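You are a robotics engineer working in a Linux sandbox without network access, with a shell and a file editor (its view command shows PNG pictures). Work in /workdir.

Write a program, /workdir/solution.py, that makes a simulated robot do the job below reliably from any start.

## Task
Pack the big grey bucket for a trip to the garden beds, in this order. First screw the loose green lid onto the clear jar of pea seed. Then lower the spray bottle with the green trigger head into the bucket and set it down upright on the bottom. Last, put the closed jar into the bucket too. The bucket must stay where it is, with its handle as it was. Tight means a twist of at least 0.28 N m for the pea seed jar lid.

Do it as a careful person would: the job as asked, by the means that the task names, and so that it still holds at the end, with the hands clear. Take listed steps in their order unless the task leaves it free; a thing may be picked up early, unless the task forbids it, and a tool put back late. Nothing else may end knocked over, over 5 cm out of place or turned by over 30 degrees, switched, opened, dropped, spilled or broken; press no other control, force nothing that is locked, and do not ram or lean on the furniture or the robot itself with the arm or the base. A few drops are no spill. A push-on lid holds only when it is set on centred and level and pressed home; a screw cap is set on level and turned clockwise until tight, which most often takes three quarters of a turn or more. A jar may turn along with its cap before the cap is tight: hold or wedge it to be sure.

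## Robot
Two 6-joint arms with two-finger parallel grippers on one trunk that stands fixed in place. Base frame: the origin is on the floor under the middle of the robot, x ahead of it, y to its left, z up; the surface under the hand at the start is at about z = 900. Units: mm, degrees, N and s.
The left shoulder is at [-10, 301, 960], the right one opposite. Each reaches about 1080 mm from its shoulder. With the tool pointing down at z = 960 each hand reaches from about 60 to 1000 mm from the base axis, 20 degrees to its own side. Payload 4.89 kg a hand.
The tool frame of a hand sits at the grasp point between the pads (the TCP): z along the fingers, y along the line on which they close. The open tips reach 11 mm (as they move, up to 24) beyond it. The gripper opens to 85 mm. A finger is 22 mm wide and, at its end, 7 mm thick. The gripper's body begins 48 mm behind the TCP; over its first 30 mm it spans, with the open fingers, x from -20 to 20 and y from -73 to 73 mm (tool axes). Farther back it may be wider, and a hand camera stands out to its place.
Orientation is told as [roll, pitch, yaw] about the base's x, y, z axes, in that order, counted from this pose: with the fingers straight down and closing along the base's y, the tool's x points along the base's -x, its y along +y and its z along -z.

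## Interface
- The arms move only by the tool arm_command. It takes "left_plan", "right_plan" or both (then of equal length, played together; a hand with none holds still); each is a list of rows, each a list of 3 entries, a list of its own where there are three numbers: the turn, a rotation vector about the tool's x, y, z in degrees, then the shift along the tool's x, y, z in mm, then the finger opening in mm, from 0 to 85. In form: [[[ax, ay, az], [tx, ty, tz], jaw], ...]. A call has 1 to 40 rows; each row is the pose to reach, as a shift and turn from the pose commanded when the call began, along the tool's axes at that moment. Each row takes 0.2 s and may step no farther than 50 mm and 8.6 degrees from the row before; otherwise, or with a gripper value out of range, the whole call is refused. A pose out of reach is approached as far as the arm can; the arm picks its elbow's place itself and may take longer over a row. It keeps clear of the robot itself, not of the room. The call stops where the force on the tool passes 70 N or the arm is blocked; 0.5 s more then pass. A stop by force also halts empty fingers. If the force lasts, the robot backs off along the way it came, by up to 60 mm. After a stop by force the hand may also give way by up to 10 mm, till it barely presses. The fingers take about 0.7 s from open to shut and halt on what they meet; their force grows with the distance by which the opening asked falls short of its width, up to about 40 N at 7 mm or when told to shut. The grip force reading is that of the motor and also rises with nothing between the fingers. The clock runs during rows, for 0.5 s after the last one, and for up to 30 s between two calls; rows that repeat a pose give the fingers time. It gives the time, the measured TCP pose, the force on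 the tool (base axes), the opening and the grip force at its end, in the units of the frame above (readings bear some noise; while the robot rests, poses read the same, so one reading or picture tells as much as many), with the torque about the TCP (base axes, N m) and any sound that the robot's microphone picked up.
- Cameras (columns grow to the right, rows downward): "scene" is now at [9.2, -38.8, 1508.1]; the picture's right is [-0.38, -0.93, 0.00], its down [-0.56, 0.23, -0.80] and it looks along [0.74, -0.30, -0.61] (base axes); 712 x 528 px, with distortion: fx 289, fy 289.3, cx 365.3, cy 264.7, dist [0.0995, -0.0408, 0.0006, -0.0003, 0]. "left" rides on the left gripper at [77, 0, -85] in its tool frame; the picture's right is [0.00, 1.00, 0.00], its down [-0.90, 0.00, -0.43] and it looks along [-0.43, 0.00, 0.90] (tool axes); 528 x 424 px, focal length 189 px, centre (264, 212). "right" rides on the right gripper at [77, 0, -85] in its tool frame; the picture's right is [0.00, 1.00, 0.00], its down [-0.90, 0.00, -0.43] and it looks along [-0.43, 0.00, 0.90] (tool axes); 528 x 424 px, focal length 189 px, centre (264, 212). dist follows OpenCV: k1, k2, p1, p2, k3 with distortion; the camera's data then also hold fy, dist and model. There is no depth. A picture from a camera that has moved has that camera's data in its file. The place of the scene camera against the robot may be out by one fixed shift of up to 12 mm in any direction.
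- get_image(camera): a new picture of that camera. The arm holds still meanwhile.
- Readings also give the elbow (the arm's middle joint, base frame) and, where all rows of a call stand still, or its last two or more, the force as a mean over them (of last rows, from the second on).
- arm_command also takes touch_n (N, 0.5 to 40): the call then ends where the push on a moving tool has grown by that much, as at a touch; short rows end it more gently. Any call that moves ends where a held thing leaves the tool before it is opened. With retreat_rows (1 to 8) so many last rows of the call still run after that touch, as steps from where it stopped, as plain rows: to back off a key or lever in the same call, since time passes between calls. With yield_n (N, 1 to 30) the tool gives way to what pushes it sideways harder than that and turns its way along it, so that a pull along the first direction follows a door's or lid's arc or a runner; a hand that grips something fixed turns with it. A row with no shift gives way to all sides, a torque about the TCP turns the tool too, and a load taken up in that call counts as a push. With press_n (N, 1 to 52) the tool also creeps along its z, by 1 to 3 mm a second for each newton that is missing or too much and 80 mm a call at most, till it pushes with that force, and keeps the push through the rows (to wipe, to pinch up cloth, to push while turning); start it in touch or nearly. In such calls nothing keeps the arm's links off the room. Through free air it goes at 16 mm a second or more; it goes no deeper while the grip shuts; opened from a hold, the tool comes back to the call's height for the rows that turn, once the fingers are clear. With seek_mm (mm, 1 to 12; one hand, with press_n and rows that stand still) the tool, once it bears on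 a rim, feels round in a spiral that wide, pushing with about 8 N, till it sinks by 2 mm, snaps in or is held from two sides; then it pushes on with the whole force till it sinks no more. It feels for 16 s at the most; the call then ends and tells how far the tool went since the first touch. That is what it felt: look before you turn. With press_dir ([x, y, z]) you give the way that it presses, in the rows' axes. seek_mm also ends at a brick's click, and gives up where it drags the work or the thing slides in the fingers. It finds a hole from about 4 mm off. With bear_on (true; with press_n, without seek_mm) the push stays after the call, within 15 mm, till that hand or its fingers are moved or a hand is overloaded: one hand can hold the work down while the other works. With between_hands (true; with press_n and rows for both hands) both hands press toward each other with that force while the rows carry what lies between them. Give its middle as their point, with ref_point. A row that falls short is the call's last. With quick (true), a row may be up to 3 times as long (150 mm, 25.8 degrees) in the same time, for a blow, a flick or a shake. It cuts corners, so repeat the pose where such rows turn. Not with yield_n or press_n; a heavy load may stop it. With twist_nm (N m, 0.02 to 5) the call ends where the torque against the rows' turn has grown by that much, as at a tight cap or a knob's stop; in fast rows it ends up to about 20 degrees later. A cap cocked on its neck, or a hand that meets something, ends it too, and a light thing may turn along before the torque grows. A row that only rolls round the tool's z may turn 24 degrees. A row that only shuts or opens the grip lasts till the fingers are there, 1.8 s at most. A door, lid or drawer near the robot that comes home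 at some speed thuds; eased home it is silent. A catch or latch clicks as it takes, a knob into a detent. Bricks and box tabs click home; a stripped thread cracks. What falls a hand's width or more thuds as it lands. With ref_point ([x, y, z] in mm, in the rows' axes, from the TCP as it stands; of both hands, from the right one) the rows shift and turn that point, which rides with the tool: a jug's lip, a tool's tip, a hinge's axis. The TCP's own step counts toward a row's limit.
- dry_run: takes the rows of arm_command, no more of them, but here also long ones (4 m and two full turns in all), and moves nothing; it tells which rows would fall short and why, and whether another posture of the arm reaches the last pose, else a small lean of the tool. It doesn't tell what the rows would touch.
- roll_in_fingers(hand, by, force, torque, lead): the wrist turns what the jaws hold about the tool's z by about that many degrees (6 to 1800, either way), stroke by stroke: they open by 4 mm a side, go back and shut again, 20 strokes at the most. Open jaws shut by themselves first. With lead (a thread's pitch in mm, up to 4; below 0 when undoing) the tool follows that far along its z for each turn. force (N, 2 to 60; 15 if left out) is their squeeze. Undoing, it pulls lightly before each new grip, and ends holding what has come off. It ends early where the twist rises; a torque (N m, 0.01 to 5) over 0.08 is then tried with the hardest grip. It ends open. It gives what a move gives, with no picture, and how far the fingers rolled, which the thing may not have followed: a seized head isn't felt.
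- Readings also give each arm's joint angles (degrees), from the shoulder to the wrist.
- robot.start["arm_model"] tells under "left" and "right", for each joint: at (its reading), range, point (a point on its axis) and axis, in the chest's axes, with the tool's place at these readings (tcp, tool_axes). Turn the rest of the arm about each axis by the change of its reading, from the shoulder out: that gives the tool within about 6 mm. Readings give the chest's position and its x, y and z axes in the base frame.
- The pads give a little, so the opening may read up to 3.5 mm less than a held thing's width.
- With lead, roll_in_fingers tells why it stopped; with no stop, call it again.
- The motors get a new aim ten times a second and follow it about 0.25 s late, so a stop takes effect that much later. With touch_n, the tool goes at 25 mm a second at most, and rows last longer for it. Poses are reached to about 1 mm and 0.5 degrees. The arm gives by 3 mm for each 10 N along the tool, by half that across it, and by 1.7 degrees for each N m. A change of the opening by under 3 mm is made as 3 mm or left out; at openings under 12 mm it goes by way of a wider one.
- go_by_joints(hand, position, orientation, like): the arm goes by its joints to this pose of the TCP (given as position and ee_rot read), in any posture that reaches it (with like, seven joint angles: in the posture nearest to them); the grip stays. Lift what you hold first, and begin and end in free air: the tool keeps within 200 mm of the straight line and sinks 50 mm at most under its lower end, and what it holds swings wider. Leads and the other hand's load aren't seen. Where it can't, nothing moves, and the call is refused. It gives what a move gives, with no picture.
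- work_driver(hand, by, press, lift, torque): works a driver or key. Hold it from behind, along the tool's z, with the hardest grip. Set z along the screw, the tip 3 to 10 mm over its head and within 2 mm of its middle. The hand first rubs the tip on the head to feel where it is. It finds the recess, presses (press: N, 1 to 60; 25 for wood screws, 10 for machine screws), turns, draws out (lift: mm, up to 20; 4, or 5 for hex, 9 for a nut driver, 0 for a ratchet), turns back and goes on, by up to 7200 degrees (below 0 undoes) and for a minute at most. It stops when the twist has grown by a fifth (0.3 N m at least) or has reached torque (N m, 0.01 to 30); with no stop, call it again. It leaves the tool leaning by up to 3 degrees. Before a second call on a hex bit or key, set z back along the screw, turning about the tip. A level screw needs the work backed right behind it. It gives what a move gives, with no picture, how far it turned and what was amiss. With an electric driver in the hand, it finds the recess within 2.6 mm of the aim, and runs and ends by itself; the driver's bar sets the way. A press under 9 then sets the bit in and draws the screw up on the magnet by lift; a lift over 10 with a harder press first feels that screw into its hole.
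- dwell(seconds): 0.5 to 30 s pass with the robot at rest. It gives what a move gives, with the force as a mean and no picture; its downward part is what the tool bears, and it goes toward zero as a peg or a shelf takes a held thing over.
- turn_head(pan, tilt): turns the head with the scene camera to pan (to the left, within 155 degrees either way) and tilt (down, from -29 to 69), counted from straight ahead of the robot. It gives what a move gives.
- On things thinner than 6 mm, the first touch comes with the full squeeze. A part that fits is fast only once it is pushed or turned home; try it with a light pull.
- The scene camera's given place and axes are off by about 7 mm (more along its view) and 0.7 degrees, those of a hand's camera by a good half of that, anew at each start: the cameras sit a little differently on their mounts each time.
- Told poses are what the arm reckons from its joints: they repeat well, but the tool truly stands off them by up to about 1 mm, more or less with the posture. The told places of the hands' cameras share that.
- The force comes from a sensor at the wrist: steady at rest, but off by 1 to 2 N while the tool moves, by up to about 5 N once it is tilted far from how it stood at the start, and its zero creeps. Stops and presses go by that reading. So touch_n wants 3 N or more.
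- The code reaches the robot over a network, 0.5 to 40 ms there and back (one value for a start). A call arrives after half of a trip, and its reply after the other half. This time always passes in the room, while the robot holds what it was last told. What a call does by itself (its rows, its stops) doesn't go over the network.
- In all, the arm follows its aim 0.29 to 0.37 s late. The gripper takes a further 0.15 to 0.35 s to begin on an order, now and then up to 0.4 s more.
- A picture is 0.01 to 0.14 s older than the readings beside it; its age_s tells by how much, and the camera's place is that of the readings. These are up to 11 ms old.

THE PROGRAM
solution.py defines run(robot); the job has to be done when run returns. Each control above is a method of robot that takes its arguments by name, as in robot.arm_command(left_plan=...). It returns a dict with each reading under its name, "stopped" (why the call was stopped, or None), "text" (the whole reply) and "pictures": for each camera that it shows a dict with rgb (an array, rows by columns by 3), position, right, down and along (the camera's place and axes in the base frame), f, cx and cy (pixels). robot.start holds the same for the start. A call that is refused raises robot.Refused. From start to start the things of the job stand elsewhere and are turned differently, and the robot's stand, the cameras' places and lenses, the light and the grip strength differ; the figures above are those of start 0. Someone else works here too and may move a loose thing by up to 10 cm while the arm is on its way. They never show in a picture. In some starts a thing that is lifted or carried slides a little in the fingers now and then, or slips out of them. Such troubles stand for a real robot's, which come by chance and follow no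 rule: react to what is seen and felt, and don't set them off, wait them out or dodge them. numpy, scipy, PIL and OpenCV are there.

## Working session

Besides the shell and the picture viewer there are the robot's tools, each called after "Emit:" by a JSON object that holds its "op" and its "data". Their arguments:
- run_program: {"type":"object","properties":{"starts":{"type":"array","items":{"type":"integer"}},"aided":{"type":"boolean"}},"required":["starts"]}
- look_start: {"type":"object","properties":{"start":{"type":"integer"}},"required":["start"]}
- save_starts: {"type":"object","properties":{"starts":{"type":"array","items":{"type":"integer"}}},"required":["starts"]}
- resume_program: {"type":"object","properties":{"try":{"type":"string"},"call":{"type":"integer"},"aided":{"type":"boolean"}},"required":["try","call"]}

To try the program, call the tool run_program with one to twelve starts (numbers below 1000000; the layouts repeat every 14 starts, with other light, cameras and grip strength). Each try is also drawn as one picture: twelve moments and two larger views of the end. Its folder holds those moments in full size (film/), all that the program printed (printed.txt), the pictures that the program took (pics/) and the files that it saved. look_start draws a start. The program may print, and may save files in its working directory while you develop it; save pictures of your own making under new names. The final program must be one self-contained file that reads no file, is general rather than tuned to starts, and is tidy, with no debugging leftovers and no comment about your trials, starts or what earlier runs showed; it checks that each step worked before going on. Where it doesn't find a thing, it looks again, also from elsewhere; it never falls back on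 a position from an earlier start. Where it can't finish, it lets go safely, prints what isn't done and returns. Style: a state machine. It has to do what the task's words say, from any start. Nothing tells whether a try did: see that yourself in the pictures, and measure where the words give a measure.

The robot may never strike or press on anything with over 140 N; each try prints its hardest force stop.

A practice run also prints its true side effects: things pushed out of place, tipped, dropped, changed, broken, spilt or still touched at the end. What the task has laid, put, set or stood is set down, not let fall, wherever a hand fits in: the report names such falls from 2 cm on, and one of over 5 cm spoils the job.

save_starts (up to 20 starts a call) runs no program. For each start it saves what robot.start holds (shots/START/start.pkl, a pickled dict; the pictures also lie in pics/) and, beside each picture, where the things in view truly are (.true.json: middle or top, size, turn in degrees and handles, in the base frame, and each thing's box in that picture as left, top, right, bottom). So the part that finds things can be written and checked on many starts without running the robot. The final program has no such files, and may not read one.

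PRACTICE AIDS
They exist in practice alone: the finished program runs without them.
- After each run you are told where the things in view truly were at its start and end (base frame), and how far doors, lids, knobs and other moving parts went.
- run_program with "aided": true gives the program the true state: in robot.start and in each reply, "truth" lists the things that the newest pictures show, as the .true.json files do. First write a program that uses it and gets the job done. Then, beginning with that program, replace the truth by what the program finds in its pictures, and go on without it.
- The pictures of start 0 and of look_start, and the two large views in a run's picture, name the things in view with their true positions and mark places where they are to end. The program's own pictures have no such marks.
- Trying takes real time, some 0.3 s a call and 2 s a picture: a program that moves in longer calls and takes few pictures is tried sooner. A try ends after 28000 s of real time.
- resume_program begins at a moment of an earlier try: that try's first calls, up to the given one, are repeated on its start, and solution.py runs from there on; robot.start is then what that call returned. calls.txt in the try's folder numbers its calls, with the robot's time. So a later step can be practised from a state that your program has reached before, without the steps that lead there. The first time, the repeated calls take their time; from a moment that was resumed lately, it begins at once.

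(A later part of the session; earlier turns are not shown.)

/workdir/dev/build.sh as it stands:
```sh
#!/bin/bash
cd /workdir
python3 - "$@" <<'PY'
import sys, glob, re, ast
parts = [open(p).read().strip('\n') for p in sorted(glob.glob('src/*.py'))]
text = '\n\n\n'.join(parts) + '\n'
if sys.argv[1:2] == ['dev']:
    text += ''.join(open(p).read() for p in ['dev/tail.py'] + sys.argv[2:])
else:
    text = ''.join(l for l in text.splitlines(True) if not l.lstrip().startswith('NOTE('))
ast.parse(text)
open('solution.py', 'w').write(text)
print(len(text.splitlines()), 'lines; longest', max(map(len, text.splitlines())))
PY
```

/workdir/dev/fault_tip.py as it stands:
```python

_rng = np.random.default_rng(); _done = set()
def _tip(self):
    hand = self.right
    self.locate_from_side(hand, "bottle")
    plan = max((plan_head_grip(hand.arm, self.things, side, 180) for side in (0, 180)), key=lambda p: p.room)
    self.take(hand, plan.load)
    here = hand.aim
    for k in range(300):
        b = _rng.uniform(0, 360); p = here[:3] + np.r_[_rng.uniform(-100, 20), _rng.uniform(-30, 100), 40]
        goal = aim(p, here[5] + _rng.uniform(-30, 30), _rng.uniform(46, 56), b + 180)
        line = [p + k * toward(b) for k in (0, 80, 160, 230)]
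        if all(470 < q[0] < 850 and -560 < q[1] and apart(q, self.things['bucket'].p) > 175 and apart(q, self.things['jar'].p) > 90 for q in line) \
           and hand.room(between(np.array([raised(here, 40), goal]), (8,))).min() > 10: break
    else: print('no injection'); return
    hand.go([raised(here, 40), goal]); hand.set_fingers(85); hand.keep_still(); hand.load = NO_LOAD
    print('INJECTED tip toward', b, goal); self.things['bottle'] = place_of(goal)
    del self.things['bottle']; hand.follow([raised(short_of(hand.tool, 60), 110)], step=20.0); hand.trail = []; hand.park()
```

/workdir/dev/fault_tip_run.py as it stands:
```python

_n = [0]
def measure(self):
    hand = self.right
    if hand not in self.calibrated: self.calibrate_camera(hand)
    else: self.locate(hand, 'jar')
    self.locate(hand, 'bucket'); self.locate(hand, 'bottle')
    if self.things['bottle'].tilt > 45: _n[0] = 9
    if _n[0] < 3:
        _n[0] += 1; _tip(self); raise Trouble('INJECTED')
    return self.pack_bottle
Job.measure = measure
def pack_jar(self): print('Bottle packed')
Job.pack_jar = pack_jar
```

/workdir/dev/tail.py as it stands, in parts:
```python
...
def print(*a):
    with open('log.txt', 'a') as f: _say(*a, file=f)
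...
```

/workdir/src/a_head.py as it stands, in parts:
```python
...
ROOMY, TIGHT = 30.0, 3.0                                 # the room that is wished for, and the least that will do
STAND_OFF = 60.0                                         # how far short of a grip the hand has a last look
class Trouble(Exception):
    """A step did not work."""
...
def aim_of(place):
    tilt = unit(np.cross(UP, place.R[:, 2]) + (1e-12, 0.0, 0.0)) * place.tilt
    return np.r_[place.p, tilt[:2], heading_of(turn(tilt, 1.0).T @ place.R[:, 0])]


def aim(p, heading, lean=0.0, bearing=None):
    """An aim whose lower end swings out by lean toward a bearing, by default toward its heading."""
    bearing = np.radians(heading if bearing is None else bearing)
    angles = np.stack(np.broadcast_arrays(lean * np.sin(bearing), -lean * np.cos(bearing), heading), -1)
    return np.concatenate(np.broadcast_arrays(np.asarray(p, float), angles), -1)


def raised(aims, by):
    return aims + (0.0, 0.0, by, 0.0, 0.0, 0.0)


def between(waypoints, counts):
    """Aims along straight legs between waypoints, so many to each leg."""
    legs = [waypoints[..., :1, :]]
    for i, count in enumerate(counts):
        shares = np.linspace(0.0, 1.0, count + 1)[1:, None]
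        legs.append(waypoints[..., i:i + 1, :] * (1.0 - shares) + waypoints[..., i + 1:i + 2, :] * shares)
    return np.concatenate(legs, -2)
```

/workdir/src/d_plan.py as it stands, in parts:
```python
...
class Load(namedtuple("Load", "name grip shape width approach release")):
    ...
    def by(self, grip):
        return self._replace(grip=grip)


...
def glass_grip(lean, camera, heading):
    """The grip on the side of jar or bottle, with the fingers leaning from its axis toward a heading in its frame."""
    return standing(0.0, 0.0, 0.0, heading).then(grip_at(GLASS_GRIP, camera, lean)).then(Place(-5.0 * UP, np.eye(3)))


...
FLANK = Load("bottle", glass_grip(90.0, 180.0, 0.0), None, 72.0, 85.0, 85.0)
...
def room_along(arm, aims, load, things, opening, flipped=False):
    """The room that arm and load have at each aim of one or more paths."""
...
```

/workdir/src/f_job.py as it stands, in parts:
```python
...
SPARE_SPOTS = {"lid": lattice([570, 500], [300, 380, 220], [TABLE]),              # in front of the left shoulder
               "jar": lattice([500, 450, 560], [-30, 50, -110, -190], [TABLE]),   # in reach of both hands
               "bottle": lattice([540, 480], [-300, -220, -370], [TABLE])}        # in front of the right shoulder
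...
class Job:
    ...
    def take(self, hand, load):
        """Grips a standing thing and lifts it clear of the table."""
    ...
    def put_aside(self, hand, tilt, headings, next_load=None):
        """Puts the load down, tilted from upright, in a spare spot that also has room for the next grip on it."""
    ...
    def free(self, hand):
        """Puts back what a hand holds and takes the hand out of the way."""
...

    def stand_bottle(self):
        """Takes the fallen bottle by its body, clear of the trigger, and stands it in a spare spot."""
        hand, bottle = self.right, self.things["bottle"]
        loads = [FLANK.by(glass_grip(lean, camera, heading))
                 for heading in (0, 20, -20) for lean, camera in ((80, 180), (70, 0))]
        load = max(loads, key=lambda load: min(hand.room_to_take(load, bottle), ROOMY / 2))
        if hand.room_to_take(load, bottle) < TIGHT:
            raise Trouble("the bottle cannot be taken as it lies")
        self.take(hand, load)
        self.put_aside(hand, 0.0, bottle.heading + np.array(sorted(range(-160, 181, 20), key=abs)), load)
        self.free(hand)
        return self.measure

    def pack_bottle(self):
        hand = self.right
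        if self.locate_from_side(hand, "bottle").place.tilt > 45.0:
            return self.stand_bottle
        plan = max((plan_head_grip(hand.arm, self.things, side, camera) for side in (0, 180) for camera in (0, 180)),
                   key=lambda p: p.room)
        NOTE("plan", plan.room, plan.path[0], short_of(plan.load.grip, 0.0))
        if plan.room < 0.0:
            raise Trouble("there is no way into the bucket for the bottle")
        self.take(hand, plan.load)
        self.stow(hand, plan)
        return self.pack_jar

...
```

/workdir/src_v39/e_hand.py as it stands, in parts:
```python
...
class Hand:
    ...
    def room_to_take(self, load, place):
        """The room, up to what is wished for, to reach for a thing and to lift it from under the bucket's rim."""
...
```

```bash
cd /workdir; python3 - <<'E'
s=open('src/f_job.py').read()
a=s.index('    def stand_bottle(self):'); b=s.index('    def pack_bottle(self):')
s=s[:a]+'''    def stand_bottle(self):
        """Takes the fallen bottle by its body, clear of the trigger, and stands it in a spare spot."""
        hand, bottle = self.right, self.things["bottle"]
        headings = bottle.heading + np.array(sorted(range(-140, 141, 20), key=abs))
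        ends = np.broadcast_arrays(raised(aim_of(bottle), STAND_OFF), aim(SPARE_SPOTS["bottle"][0], headings))

        def rooms(load):
            """For each heading, the room to take the bottle and swing it upright."""
            swings = room_along(hand.arm, between(np.stack(ends, 1), (12,)), load, {}, load.release)
            return np.minimum(swings.min(1), min(hand.room_to_take(load, bottle), ROOMY / 2))

        load = max((FLANK.by(glass_grip(lean, camera, heading))
                    for heading in (0, 20, -20) for lean, camera in ((80, 180), (70, 0))), key=lambda l: rooms(l).max())
        headings = headings[rooms(load) > TIGHT]
        if not len(headings):
            raise Trouble("the bottle cannot be taken as it lies")
        self.take(hand, load)
        self.put_aside(hand, 0.0, headings, load)
        self.free(hand)
        return self.measure

'''+s[b:]
open('src/f_job.py','w').write(s)
E
(OMP_NUM_THREADS=1 python3 dev/stub_bottle.py 0 3 > /tmp/o0 2>&1 & OMP_NUM_THREADS=1 python3 dev/stub_bottle.py 1 3 > /tmp/o1 2>&1; wait); cat /tmp/o0 /tmp/o1 | cut -c1-250
```

```text
0 0 [ 838.1 -420.1] h -165 dist 305 [(80, [540.0, -300.0, -205.0])] calls 71 cpu 9 ok
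2 0 [ 608.2 -240.7] h 113 dist 247 [(80, [540.0, -300.0, 113.0])] calls 71 cpu 9 ok
4 0 [ 678.1 -583.6] h 171 dist 480 [(80, [540.0, -300.0, 151.0])] calls 71 cpu 9 ok
6 0 [ 481.6 -230. ] h -47 dist 375 [(70, [540.0, -300.0, -27.0])] calls 67 cpu 8 ok
8 0 [ 681.6 -412.8] h -65 dist 396 [(70, [540.0, -300.0, -25.0])] calls 64 cpu 9 ok
10 0 [ 539.5 -401.6] h -27 dist 499 [(70, [540.0, -300.0, -27.0])] calls 67 cpu 8 ok
12 0 [ 652.3 -504.6] h -112 dist 488 [(70, [540.0, -300.0, -32.0])] calls 67 cpu 8 ok
0 1 [ 783.5 -519.8] h -76 dist 403 [(70, [540.0, -300.0, -36.0])] calls 66 cpu 8 ok
2 1 [ 602.9 -270.6] h 117 dist 260 [(80, [540.0, -300.0, 117.0])] calls 72 cpu 10 ok
4 1 [ 735.9 -648.2] h -102 dist 536 [(70, [540.0, -300.0, -22.0])] calls 68 cpu 10 ok
6 1 [ 594.  -248.1] h -136 dist 315 [(80, [540.0, -300.0, -196.0])] calls 69 cpu 10 ok
8 1 [ 600.4 -467.3] h -138 dist 482 [(80, [540.0, -300.0, -218.0])] calls 67 cpu 10 ok
10 1 [ 422.2 -356.1] h 77 dist 335 [(80, [540.0, -300.0, 97.0])] calls 69 cpu 10 ok
12 1 [ 636.8 -505.9] h 108 dist 350 [(80, [540.0, -300.0, 108.0])] calls 68 cpu 10 ok
0 2 [ 815.2 -526.9] h -169 dist 410 [(80, [540.0, -300.0, -209.0])] calls 70 cpu 10 ok
2 2 [ 586.  -252.3] h 114 dist 271 [(80, [540.0, -300.0, 114.0])] calls 69 cpu 8 ok
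4 2 [ 781.1 -622.3] h 43 dist 396 [(80, [540.0, -300.0, 103.0])] calls 69 cpu 9 ok
6 2 [ 557.3 -329. ] h 46 dist 201 [(80, [540.0, -300.0, 106.0])] calls 71 cpu 8 ok
8 2 [ 616.7 -488.6] h -105 dist 493 [(70, [540.0, -300.0, -25.0])] calls 65 cpu 9 ok
10 2 [ 479.4 -409. ] h -31 dist 533 [(70, [540.0, -300.0, -31.0])] calls 66 cpu 9 ok
12 2 [ 616.6 -447.7] h -6 dist 425 [(70, [540.0, -300.0, -26.0])] calls 67 cpu 9 ok
1 0 [ 613.1 -333.4] h -128 dist 464 [(80, [540.0, -300.0, -228.0])] calls 67 cpu 10 ok
3 0 [ 686.1 -321. ] h 108 dist 155 [(80, [540.0, -300.0, 108.0])] calls 71 cpu 9 ok
5 0 [ 539.2 -415. ] h 6 dist 397 [(80, [540.0, -300.0, 106.0])] calls 70 cpu 9 ok
7 0 [ 791.1 -500.8] h 99 dist 218 [(80, [540.0, -300.0, 99.0])] calls 69 cpu 9 ok
9 0 [ 842.7 -449.3] h 37 dist 332 [(80, [540.0, -300.0, 117.0])] calls 72 cpu 9 ok
11 0 [ 757.5 -439.8] h 37 dist 331 [(80, [540.0, -300.0, 97.0])] calls 71 cpu 9 ok
13 0 [ 645.5 -465.2] h 112 dist 377 [(80, [540.0, -300.0, 112.0])] calls 66 cpu 8 ok
1 1 [ 576.2 -338.2] h 65 dist 275 [(80, [540.0, -300.0, 105.0])] calls 65 cpu 9 ok
3 1 [ 689.9 -300.9] h -114 dist 235 [(70, [540.0, -300.0, -14.0])] calls 72 cpu 9 ok
5 1 [ 570.8 -350.4] h -145 dist 407 [(80, [540.0, -300.0, -205.0])] calls 70 cpu 9 ok
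7 1 [ 688.4 -458.8] h 1 dist 386 [(80, [540.0, -300.0, 101.0])] calls 72 cpu 10 ok
9 1 [ 887.3 -566.6] h 90 dist 287 [(80, [540.0, -300.0, 90.0])] calls 70 cpu 9 ok
11 1 [ 775.8 -427.7] h 2 dist 354 [(80, [540.0, -300.0, 102.0])] calls 70 cpu 10 ok
13 1 [ 601.4 -398.6] h -128 dist 477 [(80, [540.0, -300.0, -228.0])] calls 69 cpu 9 ok
1 2 [ 482.4 -339.6] h -4 dist 452 [(70, [540.0, -300.0, -24.0])] calls 65 cpu 9 ok
3 2 [ 646.2 -270.4] h -149 dist 227 [(80, [540.0, -300.0, -189.0])] calls 70 cpu 8 ok
5 2 [ 524.6 -266.4] h 116 dist 343 [(80, [540.0, -300.0, 116.0])] calls 70 cpu 9 ok
7 2 [ 721.4 -466.1] h 138 dist 334 [(80, [540.0, -300.0, 138.0])] calls 68 cpu 9 ok
9 2 [ 838.5 -538.4] h 67 dist 292 [(80, [540.0, -300.0, 107.0])] calls 70 cpu 9 ok
11 2 [ 740.2 -411.9] h -105 dist 331 [(70, [540.0, -300.0, -25.0])] calls 68 cpu 9 ok
13 2 [ 581.6 -460.1] h -34 dist 542 [(70, [540.0, -300.0, -34.0])] calls 66 cpu 9 ok
```

```bash
cd /workdir; tail -8 dev/stub_fallen.py; (OMP_NUM_THREADS=1 timeout 500 python3 dev/stub_fallen.py 0 2 > /tmp/o0 2>&1 & OMP_NUM_THREADS=1 timeout 500 python3 dev/stub_fallen.py 1 2 > /tmp/o1 2>&1; wait); cat /tmp/o0 /tmp/o1 | cut -c1-230; dev/build.sh dev dev/fault_tip.py dev/fault_tip_run.py
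```

```text
        return sj()
    job.shift_jar=shift_jar
    job.run(); print=_p
    print(s,seed,what,'stands',n[0],'calls',F.n,'cpu',round(time.time()-t),' | '.join(F.said[:2]+F.said[-1:])[:250] if len(F.said)>1 or not F.said[0].startswith('Done') else 'ok',flush=True)
if len(sys.argv)>3: trial(int(sys.argv[1]),int(sys.argv[2]),True)
else:
    for seed in range(int(sys.argv[2])):
        for s in range(int(sys.argv[1]),14,2): trial(s,seed)
0 0 [ 684.4 -213. ] h -165 dist 151 rel 155 stands 5 calls 79 cpu 21 shift_jar: the jar cannot be taken as it is | shift_jar: the jar cannot be taken as it is | Not done: packing the jar, the last check
2 0 [ 700.5 -233.9] h 113 dist 156 rel 97 stands 5 calls 79 cpu 16 shift_jar: the jar cannot be taken as it is | shift_jar: the jar cannot be taken as it is | Not done: packing the jar, the last check
4 0 [ 659.8 -252.3] h 134 dist 183 rel 85 stands 1 calls 81 cpu 8 ok
6 0 [ 673.2 -129.2] h -47 dist 172 rel -106 stands 1 calls 73 cpu 11 ok
8 0 [ 703.2 -191.2] h -65 dist 197 rel -111 stands 1 calls 77 cpu 10 ok
10 0 [581.   38.3] h 118 dist 159 rel 112 stands 5 calls 79 cpu 16 shift_jar: the jar cannot be taken as it is | shift_jar: the jar cannot be taken as it is | Not done: packing the jar, the last check
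12 0 [650.5  -9.9] h -112 dist 161 rel -100 stands 5 calls 79 cpu 16 shift_jar: the jar cannot be taken as it is | shift_jar: the jar cannot be taken as it is | Not done: packing the jar, the last check
0 1 [473.7 -17.8] h 35 dist 342 rel 52 stands 1 calls 72 cpu 8 ok
2 1 [583.1 -19.3] h 117 dist 317 rel 149 stands 1 calls 72 cpu 8 ok
4 1 [506.   13.9] h 14 dist 301 rel 39 stands 2 calls 109 cpu 12 ok
6 1 [612.5  81.3] h -136 dist 163 rel -113 stands 2 calls 104 cpu 16 ok
8 1 [392.8  16.9] h -153 dist 453 rel -144 stands 2 calls 105 cpu 14 ok
10 1 [457.7  79. ] h 135 dist 282 rel 140 stands 1 calls 75 cpu 8 ok
12 1 [ 584.1 -139.2] h 108 dist 244 rel 84 stands 1 calls 73 cpu 8 ok
1 0 [634.8 131. ] h -128 dist 207 rel -112 stands 1 calls 76 cpu 11 ok
3 0 [625.6  39. ] h 108 dist 185 rel 148 stands 1 calls 73 cpu 9 ok
5 0 [650.6 125.4] h -42 dist 175 rel 3 stands 1 calls 76 cpu 11 ok
7 0 [625.6 -24.2] h 99 dist 164 rel 116 stands 5 calls 69 cpu 20 shift_jar: the jar cannot be taken as it is | shift_jar: the jar cannot be taken as it is | Not done: packing the jar, the last check
9 0 [ 601.6 -182.6] h 37 dist 197 rel 8 stands 1 calls 70 cpu 8 ok
11 0 [553.8   3.1] h 154 dist 154 rel -170 stands 5 calls 69 cpu 27 shift_jar: the jar cannot be taken as it is | shift_jar: the jar cannot be taken as it is | Not done: packing the jar, the last check
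13 0 [653.9 154.8] h 112 dist 166 rel 153 stands 1 calls 74 cpu 12 ok
1 1 [386.2  50.6] h 152 dist 448 rel 149 stands 2 calls 101 cpu 15 ok
3 1 [542.1 -80. ] h -114 dist 226 rel -115 stands 1 calls 79 cpu 8 ok
5 1 [657.9 121.6] h -145 dist 167 rel -99 stands 5 calls 89 cpu 24 shift_jar: the jar cannot be taken as it is | shift_jar: the jar cannot be taken as it is | Not done: packing the jar, the last check
7 1 [439.1 -51.8] h 1 dist 343 rel 4 stands 2 calls 108 cpu 12 ok
9 1 [ 572.8 -196.5] h 90 dist 229 rel 62 stands 2 calls 103 cpu 12 ok
11 1 [464.2 -18.5] h 2 dist 225 rel 20 stands 2 calls 108 cpu 13 ok
13 1 [516.5  60.2] h -128 dist 262 rel -125 stands 1 calls 73 cpu 8 ok
1718 lines; longest 298
```

Emit:
{"op": "run_program", "data": {"starts": [14,15,16,17,18,20,21,23,24,26], "aided": true}}

```text
start 14: the program ran to its end; ended at 331 s after 153 calls; force stops 0; side effects: none; picture: runs/043_start14/film.png
truly, at the start (base frame, mm): pea seed jar middle [421.0, -9.0, 951.0], turned -154.0 degrees; plant mister middle [838.0, -470.0, 1012.0], turned -44.0 degrees; bucket middle [801.0, -117.0, 1032.0], turned -8.0 degrees
truly, at the end (base frame, mm): pea seed jar middle [421.0, -9.0, 951.0], turned -154.0 degrees; plant mister middle [850.0, -131.0, 1016.0], turned -143.0 degrees; bucket middle [801.0, -117.0, 1032.0], turned -8.0 degrees; bucket handle middle [782.0, -249.0, 1138.0], turned to 93.0 degrees (shut 93.0, open -93.0); plant mister trigger middle [875.0, -112.0, 1082.0], turned to -0.0 degrees (shut 0.0, open 20.0)
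truly, parts that move: bucket handle turns from 93 (shut) to -93 (open) degrees: 93 at the start, 93 to 93 on the way, 93 at the end; plant mister trigger turns from 0 (shut) to 20 (open) degrees: -0 at the start, -0 to -0 on the way, -0 at the end

start 15: the program ran to its end; ended at 220 s after 94 calls; force stops 0; side effects: none; picture: runs/043_start15/film.png
truly, at the start (base frame, mm): pea seed jar middle [413.0, -43.0, 951.0], turned -114.0 degrees; plant mister middle [567.0, -329.0, 1012.0], turned 77.0 degrees; bucket middle [834.0, 75.0, 1032.0], turned -1.0 degrees; plant mister trigger middle [560.0, -360.0, 1078.0], turned to -0.0 degrees (shut 0.0, open 20.0)
truly, at the end (base frame, mm): pea seed jar middle [413.0, -43.0, 951.0], turned -114.0 degrees; plant mister middle [889.0, 73.0, 1016.0], turned -156.0 degrees; bucket middle [834.0, 75.0, 1032.0], turned -1.0 degrees; bucket handle middle [833.0, -58.0, 1138.0], turned to 93.0 degrees (shut 93.0, open -93.0); plant mister trigger middle [917.0, 86.0, 1082.0], turned to -0.0 degrees (shut 0.0, open 20.0)
truly, parts that move: plant mister trigger turns from 0 (shut) to 20 (open) degrees: -0 at the start, -0 to -0 on the way, -0 at the end; bucket handle turns from 93 (shut) to -93 (open) degrees: 93 at the start, 93 to 93 on the way, 93 at the end

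start 16: the program ran to its end; ended at 712 s after 335 calls; force stops 0; side effects: mister on the floor; picture: runs/043_start16/film.png
truly, at the start (base frame, mm): pea seed jar middle [637.0, 13.0, 951.0], turned -99.0 degrees; plant mister middle [617.0, -273.0, 1012.0], turned 100.0 degrees; bucket middle [850.0, -191.0, 1032.0], turned -90.0 degrees; plant mister trigger middle [622.0, -304.0, 1078.0], turned to -0.0 degrees (shut 0.0, open 20.0); bucket handle middle [717.0, -191.0, 1138.0], turned to 93.0 degrees (shut 93.0, open -93.0)
truly, at the end (base frame, mm): pea seed jar middle [637.0, 13.0, 951.0], turned -99.0 degrees; plant mister middle [181.0, -319.0, 32.0], turned 23.0 degrees; bucket middle [850.0, -191.0, 1032.0], turned -90.0 degrees
truly, parts that move: plant mister trigger turns from 0 (shut) to 20 (open) degrees: -0 at the start, -0 to -0 on the way, -0 at the end; bucket handle turns from 93 (shut) to -93 (open) degrees: 93 at the start, 93 to 93 on the way, 93 at the end

start 17: the program ran to its end; ended at 284 s after 127 calls; force stops 0; side effects: none; picture: runs/043_start17/film.png
truly, at the start (base frame, mm): pea seed jar middle [530.0, -154.0, 951.0], turned -130.0 degrees; plant mister middle [684.0, -319.0, 1012.0], turned -76.0 degrees; bucket middle [768.0, -79.0, 1032.0], turned 14.0 degrees
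truly, at the end (base frame, mm): pea seed jar middle [530.0, -154.0, 951.0], turned -130.0 degrees; plant mister middle [813.0, -75.0, 1016.0], turned -122.0 degrees; bucket middle [768.0, -79.0, 1032.0], turned 14.0 degrees; bucket handle middle [801.0, -208.0, 1138.0], turned to 93.0 degrees (shut 93.0, open -93.0); plant mister trigger middle [830.0, -49.0, 1082.0], turned to -0.0 degrees (shut 0.0, open 20.0)
truly, parts that move: plant mister trigger turns from 0 (shut) to 20 (open) degrees: -0 at the start, -0 to -0 on the way, -0 at the end; bucket handle turns from 93 (shut) to -93 (open) degrees: 93 at the start, 93 to 93 on the way, 93 at the end

start 18: the program ran to its end; ended at 223 s after 98 calls; force stops 0; side effects: none; picture: runs/043_start18/film.png
truly, at the start (base frame, mm): pea seed jar middle [400.0, -33.0, 951.0], turned -38.0 degrees; plant mister middle [760.0, -568.0, 1012.0], turned -74.0 degrees; bucket middle [779.0, -114.0, 1032.0], turned 166.0 degrees
truly, at the end (base frame, mm): pea seed jar middle [400.0, -33.0, 951.0], turned -38.0 degrees; plant mister middle [822.0, -102.0, 1016.0], turned 149.0 degrees; bucket middle [779.0, -114.0, 1032.0], turned 166.0 degrees; bucket handle middle [812.0, 15.0, 1138.0], turned to 93.0 degrees (shut 93.0, open -93.0); plant mister trigger middle [849.0, -118.0, 1082.0], turned to -0.0 degrees (shut 0.0, open 20.0)
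truly, parts that move: plant mister trigger turns from 0 (shut) to 20 (open) degrees: -0 at the start, -0 to -0 on the way, -0 at the end; bucket handle turns from 93 (shut) to -93 (open) degrees: 93 at the start, 93 to 93 on the way, 93 at the end; wand valve turns from 0 (shut) to 90 (open) degrees: -0 at the start, -0 to -0 on the way, -0 at the end

start 20: the program ran to its end; ended at 225 s after 100 calls; force stops 0; side effects: none; picture: runs/043_start20/film.png
truly, at the start (base frame, mm): pea seed jar middle [488.0, 49.0, 951.0], turned 6.0 degrees; plant mister middle [502.0, -278.0, 1012.0], turned 50.0 degrees; bucket middle [763.0, 18.0, 1032.0], turned 38.0 degrees; plant mister trigger middle [482.0, -302.0, 1078.0], turned to -0.0 degrees (shut 0.0, open 20.0)
truly, at the end (base frame, mm): pea seed jar middle [488.0, 49.0, 951.0], turned 6.0 degrees; plant mister middle [780.0, -29.0, 1016.0], turned 163.0 degrees; bucket middle [763.0, 18.0, 1032.0], turned 38.0 degrees; bucket handle middle [845.0, -86.0, 1138.0], turned to 93.0 degrees (shut 93.0, open -93.0); plant mister trigger middle [810.0, -39.0, 1082.0], turned to -0.0 degrees (shut 0.0, open 20.0)
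truly, parts that move: plant mister trigger turns from 0 (shut) to 20 (open) degrees: -0 at the start, -0 to -0 on the way, -0 at the end; bucket handle turns from 93 (shut) to -93 (open) degrees: 93 at the start, 93 to 93 on the way, 93 at the end

start 21: the program ran to its end; ended at 307 s after 142 calls; force stops 0; side effects: none; picture: runs/043_start21/film.png
truly, at the start (base frame, mm): pea seed jar middle [540.0, -66.0, 951.0], turned 50.0 degrees; plant mister middle [737.0, -463.0, 1012.0], turned -23.0 degrees; bucket middle [782.0, -72.0, 1032.0], turned -94.0 degrees; bucket handle middle [650.0, -62.0, 1138.0], turned to 93.0 degrees (shut 93.0, open -93.0)
truly, at the end (base frame, mm): pea seed jar middle [540.0, -66.0, 951.0], turned 50.0 degrees; plant mister middle [773.0, -31.0, 1016.0], turned -137.0 degrees; bucket middle [782.0, -72.0, 1032.0], turned -94.0 degrees; bucket handle middle [650.0, -62.0, 1138.0], turned to 93.0 degrees (shut 93.0, open -93.0); plant mister trigger middle [796.0, -9.0, 1082.0], turned to -0.0 degrees (shut 0.0, open 20.0)
truly, parts that move: bucket handle turns from 93 (shut) to -93 (open) degrees: 93 at the start, 93 to 93 on the way, 93 at the end; plant mister trigger turns from 0 (shut) to 20 (open) degrees: -0 at the start, -0 to -0 on the way, -0 at the end

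start 23: the program ran to its end; ended at 277 s after 126 calls; force stops 0; side effects: none; picture: runs/043_start23/film.png
truly, at the start (base frame, mm): pea seed jar middle [522.0, -118.0, 951.0], turned 119.0 degrees; plant mister middle [866.0, -534.0, 1012.0], turned 122.0 degrees; bucket middle [774.0, -88.0, 1032.0], turned 91.0 degrees
truly, at the end (base frame, mm): pea seed jar middle [522.0, -118.0, 951.0], turned 119.0 degrees; plant mister middle [820.0, -97.0, 1017.0], turned -137.0 degrees; bucket middle [774.0, -88.0, 1032.0], turned 91.0 degrees; bucket handle middle [907.0, -85.0, 1138.0], turned to 93.0 degrees (shut 93.0, open -93.0); plant mister trigger middle [843.0, -76.0, 1082.0], turned to -0.0 degrees (shut 0.0, open 20.0)
truly, parts that move: plant mister trigger turns from 0 (shut) to 20 (open) degrees: -0 at the start, -0 to -0 on the way, -0 at the end; wand valve turns from 0 (shut) to 90 (open) degrees: -0 at the start, -0 to -0 on the way, -0 at the end; bucket handle turns from 93 (shut) to -93 (open) degrees: 93 at the start, 93 to 93 on the way, 93 at the end

start 24: the program ran to its end; ended at 227 s after 99 calls; force stops 0; side effects: none; picture: runs/043_start24/film.png
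truly, at the start (base frame, mm): pea seed jar middle [452.0, -11.0, 951.0], turned 100.0 degrees; plant mister middle [514.0, -344.0, 1012.0], turned -146.0 degrees; bucket middle [739.0, 56.0, 1032.0], turned -83.0 degrees; bucket handle middle [607.0, 40.0, 1138.0], turned to 93.0 degrees (shut 93.0, open -93.0); plant mister trigger middle [540.0, -327.0, 1078.0], turned to -0.0 degrees (shut 0.0, open 20.0)
truly, at the end (base frame, mm): pea seed jar middle [452.0, -11.0, 951.0], turned 100.0 degrees; plant mister middle [788.0, 51.0, 1016.0], turned -132.0 degrees; bucket middle [739.0, 56.0, 1032.0], turned -83.0 degrees; bucket handle middle [607.0, 40.0, 1138.0], turned to 93.0 degrees (shut 93.0, open -93.0); plant mister trigger middle [809.0, 75.0, 1082.0], turned to -0.0 degrees (shut 0.0, open 20.0)
truly, parts that move: bucket handle turns from 93 (shut) to -93 (open) degrees: 93 at the start, 93 to 93 on the way, 93 at the end; plant mister trigger turns from 0 (shut) to 20 (open) degrees: -0 at the start, -0 to -0 on the way, -0 at the end

start 26: the program ran to its end; ended at 225 s after 99 calls; force stops 0; side effects: none; picture: runs/043_start26/film.png
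truly, at the start (base frame, mm): pea seed jar middle [551.0, -90.0, 951.0], turned -134.0 degrees; plant mister middle [621.0, -497.0, 1012.0], turned -1.0 degrees; bucket middle [808.0, -42.0, 1032.0], turned 21.0 degrees
truly, at the end (base frame, mm): pea seed jar middle [551.0, -90.0, 951.0], turned -134.0 degrees; plant mister middle [852.0, -56.0, 1016.0], turned -142.0 degrees; bucket middle [808.0, -42.0, 1032.0], turned 21.0 degrees; bucket handle middle [857.0, -166.0, 1138.0], turned to 93.0 degrees (shut 93.0, open -93.0); plant mister trigger middle [877.0, -36.0, 1082.0], turned to -0.0 degrees (shut 0.0, open 20.0)
truly, parts that move: plant mister trigger turns from 0 (shut) to 20 (open) degrees: -0 at the start, -0 to -0 on the way, -0 at the end; bucket handle turns from 93 (shut) to -93 (open) degrees: 93 at the start, 93 to 93 on the way, 93 at the end
```

```bash
cd /workdir; cut -c1-230 runs/043_start16/log.txt | head -70; for s in 14 17 21 23; do echo "--- $s"; grep -E "^(==|[a-z_]+:|INJ|Bottle|Not)" runs/043_start$s/log.txt | cut -c1-140; done
```

```text
== survey #0 t=0.0
   [0] bucket [ 821.6 -186.3    0. ] sup 0.85 err [-28.4   4.7   0. ]
   [0] bottle [ 602.  -259.2  -80.3] sup 0.98 err [-13.3   3.9  -0.3]
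   [0] jar [628.8  13.4   0. ] sup 0.89 err [-8.2  0.4  0. ]
   [0] lid [645.6 230.9   0. ] sup 0.98 
== measure #4 t=6.9
   [1] jar [629.7  12.8   0. ] sup 1.00 err [-7.3 -0.2  0. ]
   [2] jar [636.7   6.5   0. ] sup 1.00 err [-0.3 -6.5  0. ]
   [3] jar [630.   13.1   0. ] sup 0.97 err [-7.   0.1  0. ]
   [4] jar [637.6  18.7   0. ] sup 1.00 err [0.6 5.7 0. ]
   [5] bucket [ 848.8 -193.7    0. ] sup 0.70 err [-1.2 -2.7  0. ]
   [6] bottle [ 613.9 -263.2  -80. ] sup 0.99 err [-1.4 -0.1 -0. ]
   [7] bottle [ 613.7 -263.2  -79.8] sup 0.99 err [-1.6 -0.   0.2]
   [8] bottle [ 614.3 -263.   -79.9] sup 0.99 err [-1.   0.2  0.1]
   grip 23.50 [1.3 0.5 0.8] [ 0.1  0.1 -0.1]
   [9] in hand bottle gap 23.5 F 25.7 [ 0.7 -0.1 -4. ] believed [ 614.1 -263.8  925.2   -0.3    0.1  -80.1] seen [ 613.7 -264.3  924.6   -0.3    0.1  -80.1] sup 0.74 true [ 614.3 -263.2  926.   -80.     0. ]
   #31 arm_command ['heard: thud']
INJECTED tip toward 249.18991128521185 [ 554.6 -232.4  964.6   47.7  -18.1  -52.8]
measure: INJECTED
== recover #34 t=80.9
== survey #36 t=83.5
   [10] bottle NOT FOUND true [ 190.2 -315.1  -23.  -157.    90. ]
   [10] jar [628.6  13.4   0. ] sup 0.92 err [-8.4  0.4  0. ]
   [10] lid [645.6 230.9   0. ] sup 0.98 err [-4.4  0.9  0. ]
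   [11] bottle NOT FOUND true [ 190.2 -315.1  -23.  -157.    90. ]
   [12] bottle NOT FOUND true [ 190.2 -315.1  -23.  -157.    90. ]
   [13] bottle NOT FOUND true [ 190.2 -315.1  -23.  -157.    90. ]
   [14] bottle NOT FOUND true [ 190.2 -315.1  -23.  -157.    90. ]
   [15] bottle NOT FOUND true [ 190.2 -315.1  -23.  -157.    90. ]
   [16] bottle NOT FOUND true [ 190.2 -315.1  -23.  -157.    90. ]
   [17] bottle NOT FOUND true [ 190.2 -315.1  -23.  -157.    90. ]
   [18] bottle NOT FOUND true [ 190.2 -315.1  -23.  -157.    90. ]
survey: not to be seen: bottle
== recover #58 t=125.7
== survey #63 t=139.9
   [19] bottle NOT FOUND true [ 190.2 -315.1  -23.  -157.    90. ]
   [19] jar [628.6  14.3   0. ] sup 0.87 err [-8.4  1.3  0. ]
   [19] lid [645.6 230.8   0. ] sup 0.98 err [-4.4  0.8  0. ]
   [20] bottle NOT FOUND true [ 190.2 -315.1  -23.  -157.    90. ]
   [21] bottle NOT FOUND true [ 190.2 -315.1  -23.  -157.    90. ]
   [22] bottle NOT FOUND true [ 190.2 -315.1  -23.  -157.    90. ]
   [23] bottle NOT FOUND true [ 190.2 -315.1  -23.  -157.    90. ]
   [24] bottle NOT FOUND true [ 190.2 -315.1  -23.  -157.    90. ]
   [25] bottle NOT FOUND true [ 190.2 -315.1  -23.  -157.    90. ]
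   [26] bottle NOT FOUND true [ 190.2 -315.1  -23.  -157.    90. ]
   [27] bottle NOT FOUND true [ 190.2 -315.1  -23.  -157.    90. ]
survey: not to be seen: bottle
== recover #85 t=182.2
== survey #90 t=196.3
   [28] bottle NOT FOUND true [ 190.2 -315.1  -23.  -157.    90. ]
   [28] jar [628.4  13.1   0. ] sup 0.92 err [-8.6  0.1  0. ]
   [28] lid [645.6 230.9   0. ] sup 0.98 err [-4.4  0.9  0. ]
   [29] bottle NOT FOUND true [ 190.2 -315.1  -23.  -157.    90. ]
   [30] bottle NOT FOUND true [ 190.2 -315.1  -23.  -157.    90. ]
   [31] bottle NOT FOUND true [ 190.2 -315.1  -23.  -157.    90. ]
   [32] bottle NOT FOUND true [ 190.2 -315.1  -23.  -157.    90. ]
   [33] bottle NOT FOUND true [ 190.2 -315.1  -23.  -157.    90. ]
   [34] bottle NOT FOUND true [ 190.2 -315.1  -23.  -157.    90. ]
   [35] bottle NOT FOUND true [ 190.2 -315.1  -23.  -157.    90. ]
   [36] bottle NOT FOUND true [ 190.2 -315.1  -23.  -157.    90. ]
survey: not to be seen: bottle
== recover #112 t=238.6
== survey #117 t=252.8
   [37] bottle NOT FOUND true [ 190.2 -315.1  -23.  -157.    90. ]
   [37] jar [629.3  13.5   0. ] sup 0.78 err [-7.7  0.5  0. ]
   [37] lid [645.8 230.8   0. ] sup 1.00 err [-4.2  0.8  0. ]
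   [38] bottle NOT FOUND true [ 190.2 -315.1  -23.  -157.    90. ]
   [39] bottle NOT FOUND true [ 190.2 -315.1  -23.  -157.    90. ]
   [40] bottle NOT FOUND true [ 190.2 -315.1  -23.  -157.    90. ]
   [41] bottle NOT FOUND true [ 190.2 -315.1  -23.  -157.    90. ]
--- 14
== survey #0 t=0.0
== measure #4 t=6.5
INJECTED tip toward 212.67855375385943 [ 837.1 -416.9  966.6   29.9  -46.6  123.8]
measure: INJECTED
== recover #32 t=78.7
== survey #34 t=81.2
== measure #36 t=82.2
== pack_bottle #45 t=99.7
== stand_bottle #48 t=106.4
stand_bottle: the right arm was stopped: stopped in row 10 (right hand): the held thing left the tool; the commanded pose is now the measure
== recover #57 t=126.4
== survey #62 t=136.9
== measure #64 t=138.0
== pack_bottle #72 t=153.8
== stand_bottle #75 t=159.4
stand_bottle: the right arm was stopped: stopped in row 10 (right hand): the held thing left the tool; the commanded pose is now the measure
== recover #83 t=176.6
== survey #88 t=187.7
== measure #90 t=188.7
== pack_bottle #98 t=204.3
== stand_bottle #101 t=210.1
== measure #120 t=253.2
== pack_bottle #127 t=265.7
== pack_jar #153 t=330.5
Bottle packed
--- 17
== survey #0 t=0.0
== measure #4 t=6.5
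INJECTED tip toward 310.3236099438472 [ 594.  -236.8  965.    39.3   33.3  101.4]
measure: INJECTED
== recover #35 t=83.3
== survey #37 t=85.9
== measure #39 t=86.9
== pack_bottle #47 t=101.0
== stand_bottle #49 t=103.9
stand_bottle: the bottle slipped out of the fingers
== recover #58 t=128.2
== survey #63 t=139.8
== measure #65 t=140.8
== pack_bottle #73 t=155.4
== stand_bottle #75 t=159.8
== measure #93 t=203.0
== pack_bottle #101 t=215.0
== pack_jar #127 t=284.2
Bottle packed
--- 21
== survey #0 t=0.0
== measure #4 t=6.7
measure: the right arm was stopped: it fell short of its path
== recover #29 t=66.9
recover: the right arm was stopped: it fell short of its path
== recover #31 t=73.4
== survey #41 t=92.8
== measure #43 t=93.8
INJECTED tip toward 211.83396541440146 [ 689.1 -438.   964.    26.6  -42.8  154.3]
measure: INJECTED
== recover #64 t=140.9
== survey #66 t=143.3
== measure #68 t=144.3
== pack_bottle #79 t=165.2
== stand_bottle #87 t=180.3
== measure #107 t=225.7
== pack_bottle #114 t=236.7
== pack_jar #142 t=306.6
Bottle packed
--- 23
== survey #0 t=0.0
== measure #4 t=6.4
INJECTED tip toward 172.08104807449706 [ 774.7 -530.2  964.7   -7.7  -55.3  -74.1]
measure: INJECTED
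== recover #36 t=86.1
== survey #38 t=88.5
== measure #40 t=89.5
== pack_bottle #48 t=104.3
== stand_bottle #50 t=108.6
== measure #68 t=147.8
== pack_bottle #75 t=158.8
pack_bottle: the bottle slid in the fingers as it was lifted
== recover #84 t=180.9
recover: the right arm was stopped: stopped in row 5 (right hand): the held thing left the tool; the commanded pose is now the measured one
== recover #86 t=184.1
== survey #90 t=194.8
== measure #92 t=195.8
== pack_bottle #100 t=212.6
== pack_jar #126 t=277.0
Bottle packed
```

View /workdir/runs/043_start16/film.png

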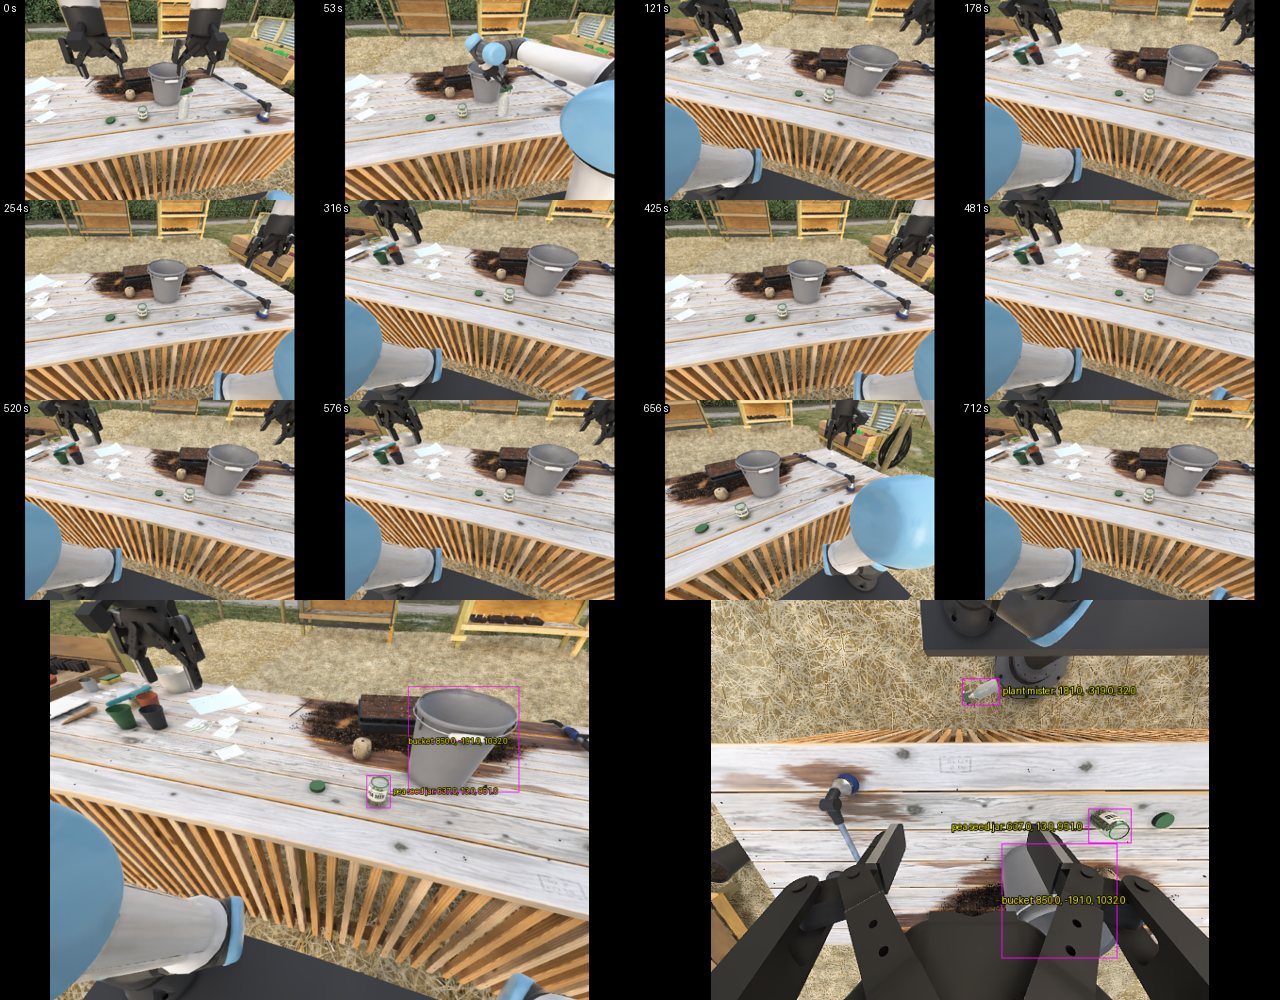

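```bash
cd /workdir; for s in 14 17 15 18 20 21 23 24 26; do echo "--- $s"; grep -A6 -E "^== stand_bottle" runs/043_start$s/log.txt | grep -vE "^(--|==)| jar | lid " | cut -c1-200; done; sed -n 10,24p runs/043_start21/log.txt | cut -c1-260
```

```text
--- 14
   [16] bottle [ 793.9 -425.3 -152.7] LYING sup 0.55 err [98.4 51.6 90.3]
   grip 73.60 [-2.3 -1.   1.9] [ 0.3 -0.3 -0. ]
   #57 arm_command ['stopped in row 10 (right hand): the held thing left the tool; the commanded pose is now the measured']
stand_bottle: the right arm was stopped: stopped in row 10 (right hand): the held thing left the tool; the commanded pose is now the measured one
   [23] bottle [ 588.4 -373.4 -156.9] LYING sup 0.46 err [101.5  44.8  90.1]
   grip 73.60 [-0.6  0.1  0.6] [-0.  -0.1 -0. ]
   #83 arm_command ['stopped in row 10 (right hand): the held thing left the tool; the commanded pose is now the measured']
stand_bottle: the right arm was stopped: stopped in row 10 (right hand): the held thing left the tool; the commanded pose is now the measured one
   [30] bottle [ 554.6 -354.4 -155.7] LYING sup 0.42 err [103.2  49.5  88.3]
   grip 73.30 [ 0.3 -0.2  0.5] [ 0.1 -0.  -0. ]
   #113 arm_command ['stopped in row 19 (right hand): the force on the tool changed by as much as was asked; the commanded']
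   touch stopped in row 19 (right hand): the force on the tool change [ 540.4 -300.   899.6   -0.1   -0.2  164.9] [ 0.   0.2 -6.3]
--- 17
   [15] bottle [ 602.1 -268.9  -59.1] LYING sup 0.63 err [-66.5  89.9  89.9]
   grip 73.40 [-0.3 -0.3 -1. ] [ 0.1  0.  -0. ]
stand_bottle: the bottle slipped out of the fingers
   #63 arm_command ['heard: thud']
   [23] bottle [ 602.4 -426.8  -37.5] LYING sup 0.69 err [-91.6  63.2  89.5]
   grip 73.10 [-0.5 -1.2 -0.7] [ 0.1  0.  -0.1]
   #87 arm_command ['stopped in row 17 (right hand): the force on the tool changed by as much as was asked; the commanded']
   touch stopped in row 17 (right hand): the force on the tool change [ 539.8 -300.3  901.1    0.    -0.   -17.6] [ 1.8  2.3 -3.6]
--- 15
   [15] bottle [ 559.6 -325.   -92.4] LYING sup 0.31 err [ 2.3 93.  -0.4]
   grip 74.10 [ 0.3 -0.6  3.3] [0.1 0.1 0.1]
   #56 arm_command ['stopped in row 9 (right hand): the force on the tool changed by as much as was asked; the commanded ']
   touch stopped in row 9 (right hand): the force on the tool changed [ 540.  -300.3  918.8    0.     0.2  -30.7] [ 1.   0.1 -4.2]
--- 18
   [15] bottle [ 661.6 -697.   157.4] LYING sup 0.61 err [100.7 -44.2 -89.6]
   grip 73.60 [-2.2  1.2  7.6] [ 0.1  0.3 -0. ]
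   #58 arm_command ['stopped in row 16 (right hand): the force on the tool changed by as much as was asked; the commanded']
   touch stopped in row 16 (right hand): the force on the tool change [ 540.  -299.8  903.5    0.1    0.1  157. ] [-0.9 -0.5 -1.7]
--- 20
   [15] bottle [ 495.3 -327.1  -85.2] LYING sup 0.70 err [-11.6 111.   89.8]
   grip 73.60 [-0.1  0.   1.2] [-0.   0.1  0.1]
   #61 arm_command ['stopped in row 17 (right hand): the force on the tool changed by as much as was asked; the commanded']
   touch stopped in row 17 (right hand): the force on the tool change [ 540.6 -300.6  902.7    0.1    0.1  -24.7] [ 0.4  0.3 -0.9]
--- 21
   [27] bottle [ 675.  -494.8 -151.2] LYING sup 0.46 err [95.2 59.9 89.8]
   grip 73.30 [0.6 0.6 0.9] [-0.2  0.2  0.1]
   #101 arm_command ['stopped in row 17 (right hand): the force on the tool changed by as much as was asked; the commanded']
   touch stopped in row 17 (right hand): the force on the tool change [ 539.1 -299.9  901.2    0.1    0.1  169.4] [-1.   2.  -6.8]
--- 23
   [15] bottle [ 775.2 -416.1  163.3] LYING sup 0.63 err [107.  -30.5  89.3]
   grip 73.60 [-1.1  0.   2.4] [ 0.1 -0.   0. ]
   #62 arm_command ['stopped in row 15 (right hand): the force on the tool changed by as much as was asked; the commanded']
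   touch stopped in row 15 (right hand): the force on the tool change [ 539.7 -300.2  904.9   -0.1    0.   163.1] [ 5.5  1.7 -8. ]
--- 24
   [15] bottle [ 485.5 -291.9  -74.4] LYING sup 0.61 err [-36.2 105.7  91.6]
   grip 74.00 [0.  1.  2.1] [-0.2  0.  -0. ]
   #60 arm_command ['stopped in row 18 (right hand): the force on the tool changed by as much as was asked; the commanded']
   touch stopped in row 18 (right hand): the force on the tool change [ 539.5 -300.   899.9   -0.3   -0.1  -35.1] [-1.5 -3.  -3.4]
--- 26
   [15] bottle [ 680.3 -413.9  114.8] LYING sup 0.61 err [  46.3 -100.7   89.8]
   grip 73.50 [-1.  -0.5  1.2] [0.2 0.  0. ]
   #60 arm_command ['stopped in row 18 (right hand): the force on the tool changed by as much as was asked; the commanded']
   touch stopped in row 18 (right hand): the force on the tool change [ 540.  -300.5  901.2   -0.3    0.1  115. ] [-0.5 -0.5 -8.4]
   [4] jar [544.  -62.3   0. ] sup 1.00 err [4.  3.7 0. ]
   [5] bucket [780.  -75.3   0. ] sup 0.83 err [-2.  -3.3  0. ]
   [6] bottle [ 751.1 -466.8  158.3] sup 0.75 err [4.9 0.1 1.3]
   [7] bottle [ 745.4 -466.7  157.7] sup 0.99 err [-0.8  0.2  0.7]
   [8] bottle [ 745.8 -465.9  157.8] sup 1.00 err [-0.4  1.   0.8]
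   grip 23.60 [-0.6  0.  -0.4] [-0.1 -0.  -0. ]
   [9] in hand bottle gap 23.6 F 22.7 [ 0.   0.9 -5.5] believed [ 745.9 -464.5  924.4    0.4   -0.   157.8] seen [ 747.5 -464.5  923.6    0.4   -0.   157.8] sup 0.81 true [ 746.2 -466.9  925.   157.     0. ]
measure: the right arm was stopped: it fell short of its path
== recover #29 t=66.9
recover: the right arm was stopped: it fell short of its path
== recover #31 t=73.4
   [10] in hand bottle gap 23.6 F 22.5 [-0.4  0.7 -5.4] believed [ 745.  -465.   959.8    0.2    0.1  158.1] seen [ 740.  -463.3  959.8    0.2    0.1  158.1] sup 0.54 true [ 737.3 -463.7  956.   158.     4. ]
   [11] in hand bottle gap 23.6 F 22.5 [-0.6  0.4 -5.2] believed [ 745.8 -467.2  930.1   -0.3    0.1  157.6] seen [ 746.1 -467.5  930.5   -0.3    0.1  157.6] sup 0.53 true [ 743.2 -465.9  926.   157.     4. ]
   #37 arm_command ['stopped in row 18 (right hand): the force on the tool changed by as much as was asked; the commanded']
   touch stopped in row 18 (right hand): the force on the tool change [ 745.9 -464.4  904.     0.2   -0.   157.6] [-0.3  0.5 -4.1]
```

```bash
cd /workdir; python3 - <<'E'
s=open('src/f_job.py').read()
a='''        load = max((FLANK.by(glass_grip(lean, camera, heading))
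                    for heading in (0, 20, -20) for lean, camera in ((80, 180), (70, 0))), key=lambda l: rooms(l).max())
'''
b='''        grips = [glass_grip(lean, camera, heading) for heading in (0, 20, -20) for lean, camera in ((80, 180), (70, 0))]
        load = max(map(FLANK.by, grips), key=lambda load: rooms(load).max())
'''
assert s.count(a)==1; open('src/f_job.py','w').write(s.replace(a,b))
E
dev/build.sh; python3 -m pyflakes solution.py 2>&1 | head; grep -nE "NOTE|truth|open\(|pickle|start [0-9]|trial|debug" solution.py
python3 - <<'E'
import ast,re
src=open('/workdir/solution.py').read(); t=ast.parse(src)
names=set()
for n in ast.walk(t):
    if isinstance(n,(ast.FunctionDef,ast.ClassDef)): names.add(n.name)
for n in t.body:
    if isinstance(n,ast.Assign):
        for x in ast.walk(n.targets[0]):
            if isinstance(x,ast.Name): names.add(x.id)
print('used once only:',[n for n in names if len(re.findall(r'\b'+n+r'\b',src))<2])
E
cp solution.py dev/final_v44.py; rm -rf src_v44; cp -r src src_v44; diff dev/final_v39.py solution.py | grep -c '^[<>]'; OMP_NUM_THREADS=1 python3 dev/stub_bottle.py 0 1 | cut -c1-150
```

```text
1605 lines; longest 120
python3.13: No module named pyflakes
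used once only: []
110
0 0 [ 838.1 -420.1] h -165 dist 305 [(80, [540.0, -300.0, -205.0])] calls 71 cpu 9 ok
2 0 [ 608.2 -240.7] h 113 dist 247 [(80, [540.0, -300.0, 113.0])] calls 71 cpu 9 ok
4 0 [ 678.1 -583.6] h 171 dist 480 [(80, [540.0, -300.0, 151.0])] calls 71 cpu 9 ok
6 0 [ 481.6 -230. ] h -47 dist 375 [(70, [540.0, -300.0, -27.0])] calls 67 cpu 9 ok
8 0 [ 681.6 -412.8] h -65 dist 396 [(70, [540.0, -300.0, -25.0])] calls 64 cpu 8 ok
10 0 [ 539.5 -401.6] h -27 dist 499 [(70, [540.0, -300.0, -27.0])] calls 67 cpu 8 ok
12 0 [ 652.3 -504.6] h -112 dist 488 [(70, [540.0, -300.0, -32.0])] calls 67 cpu 8 ok
```

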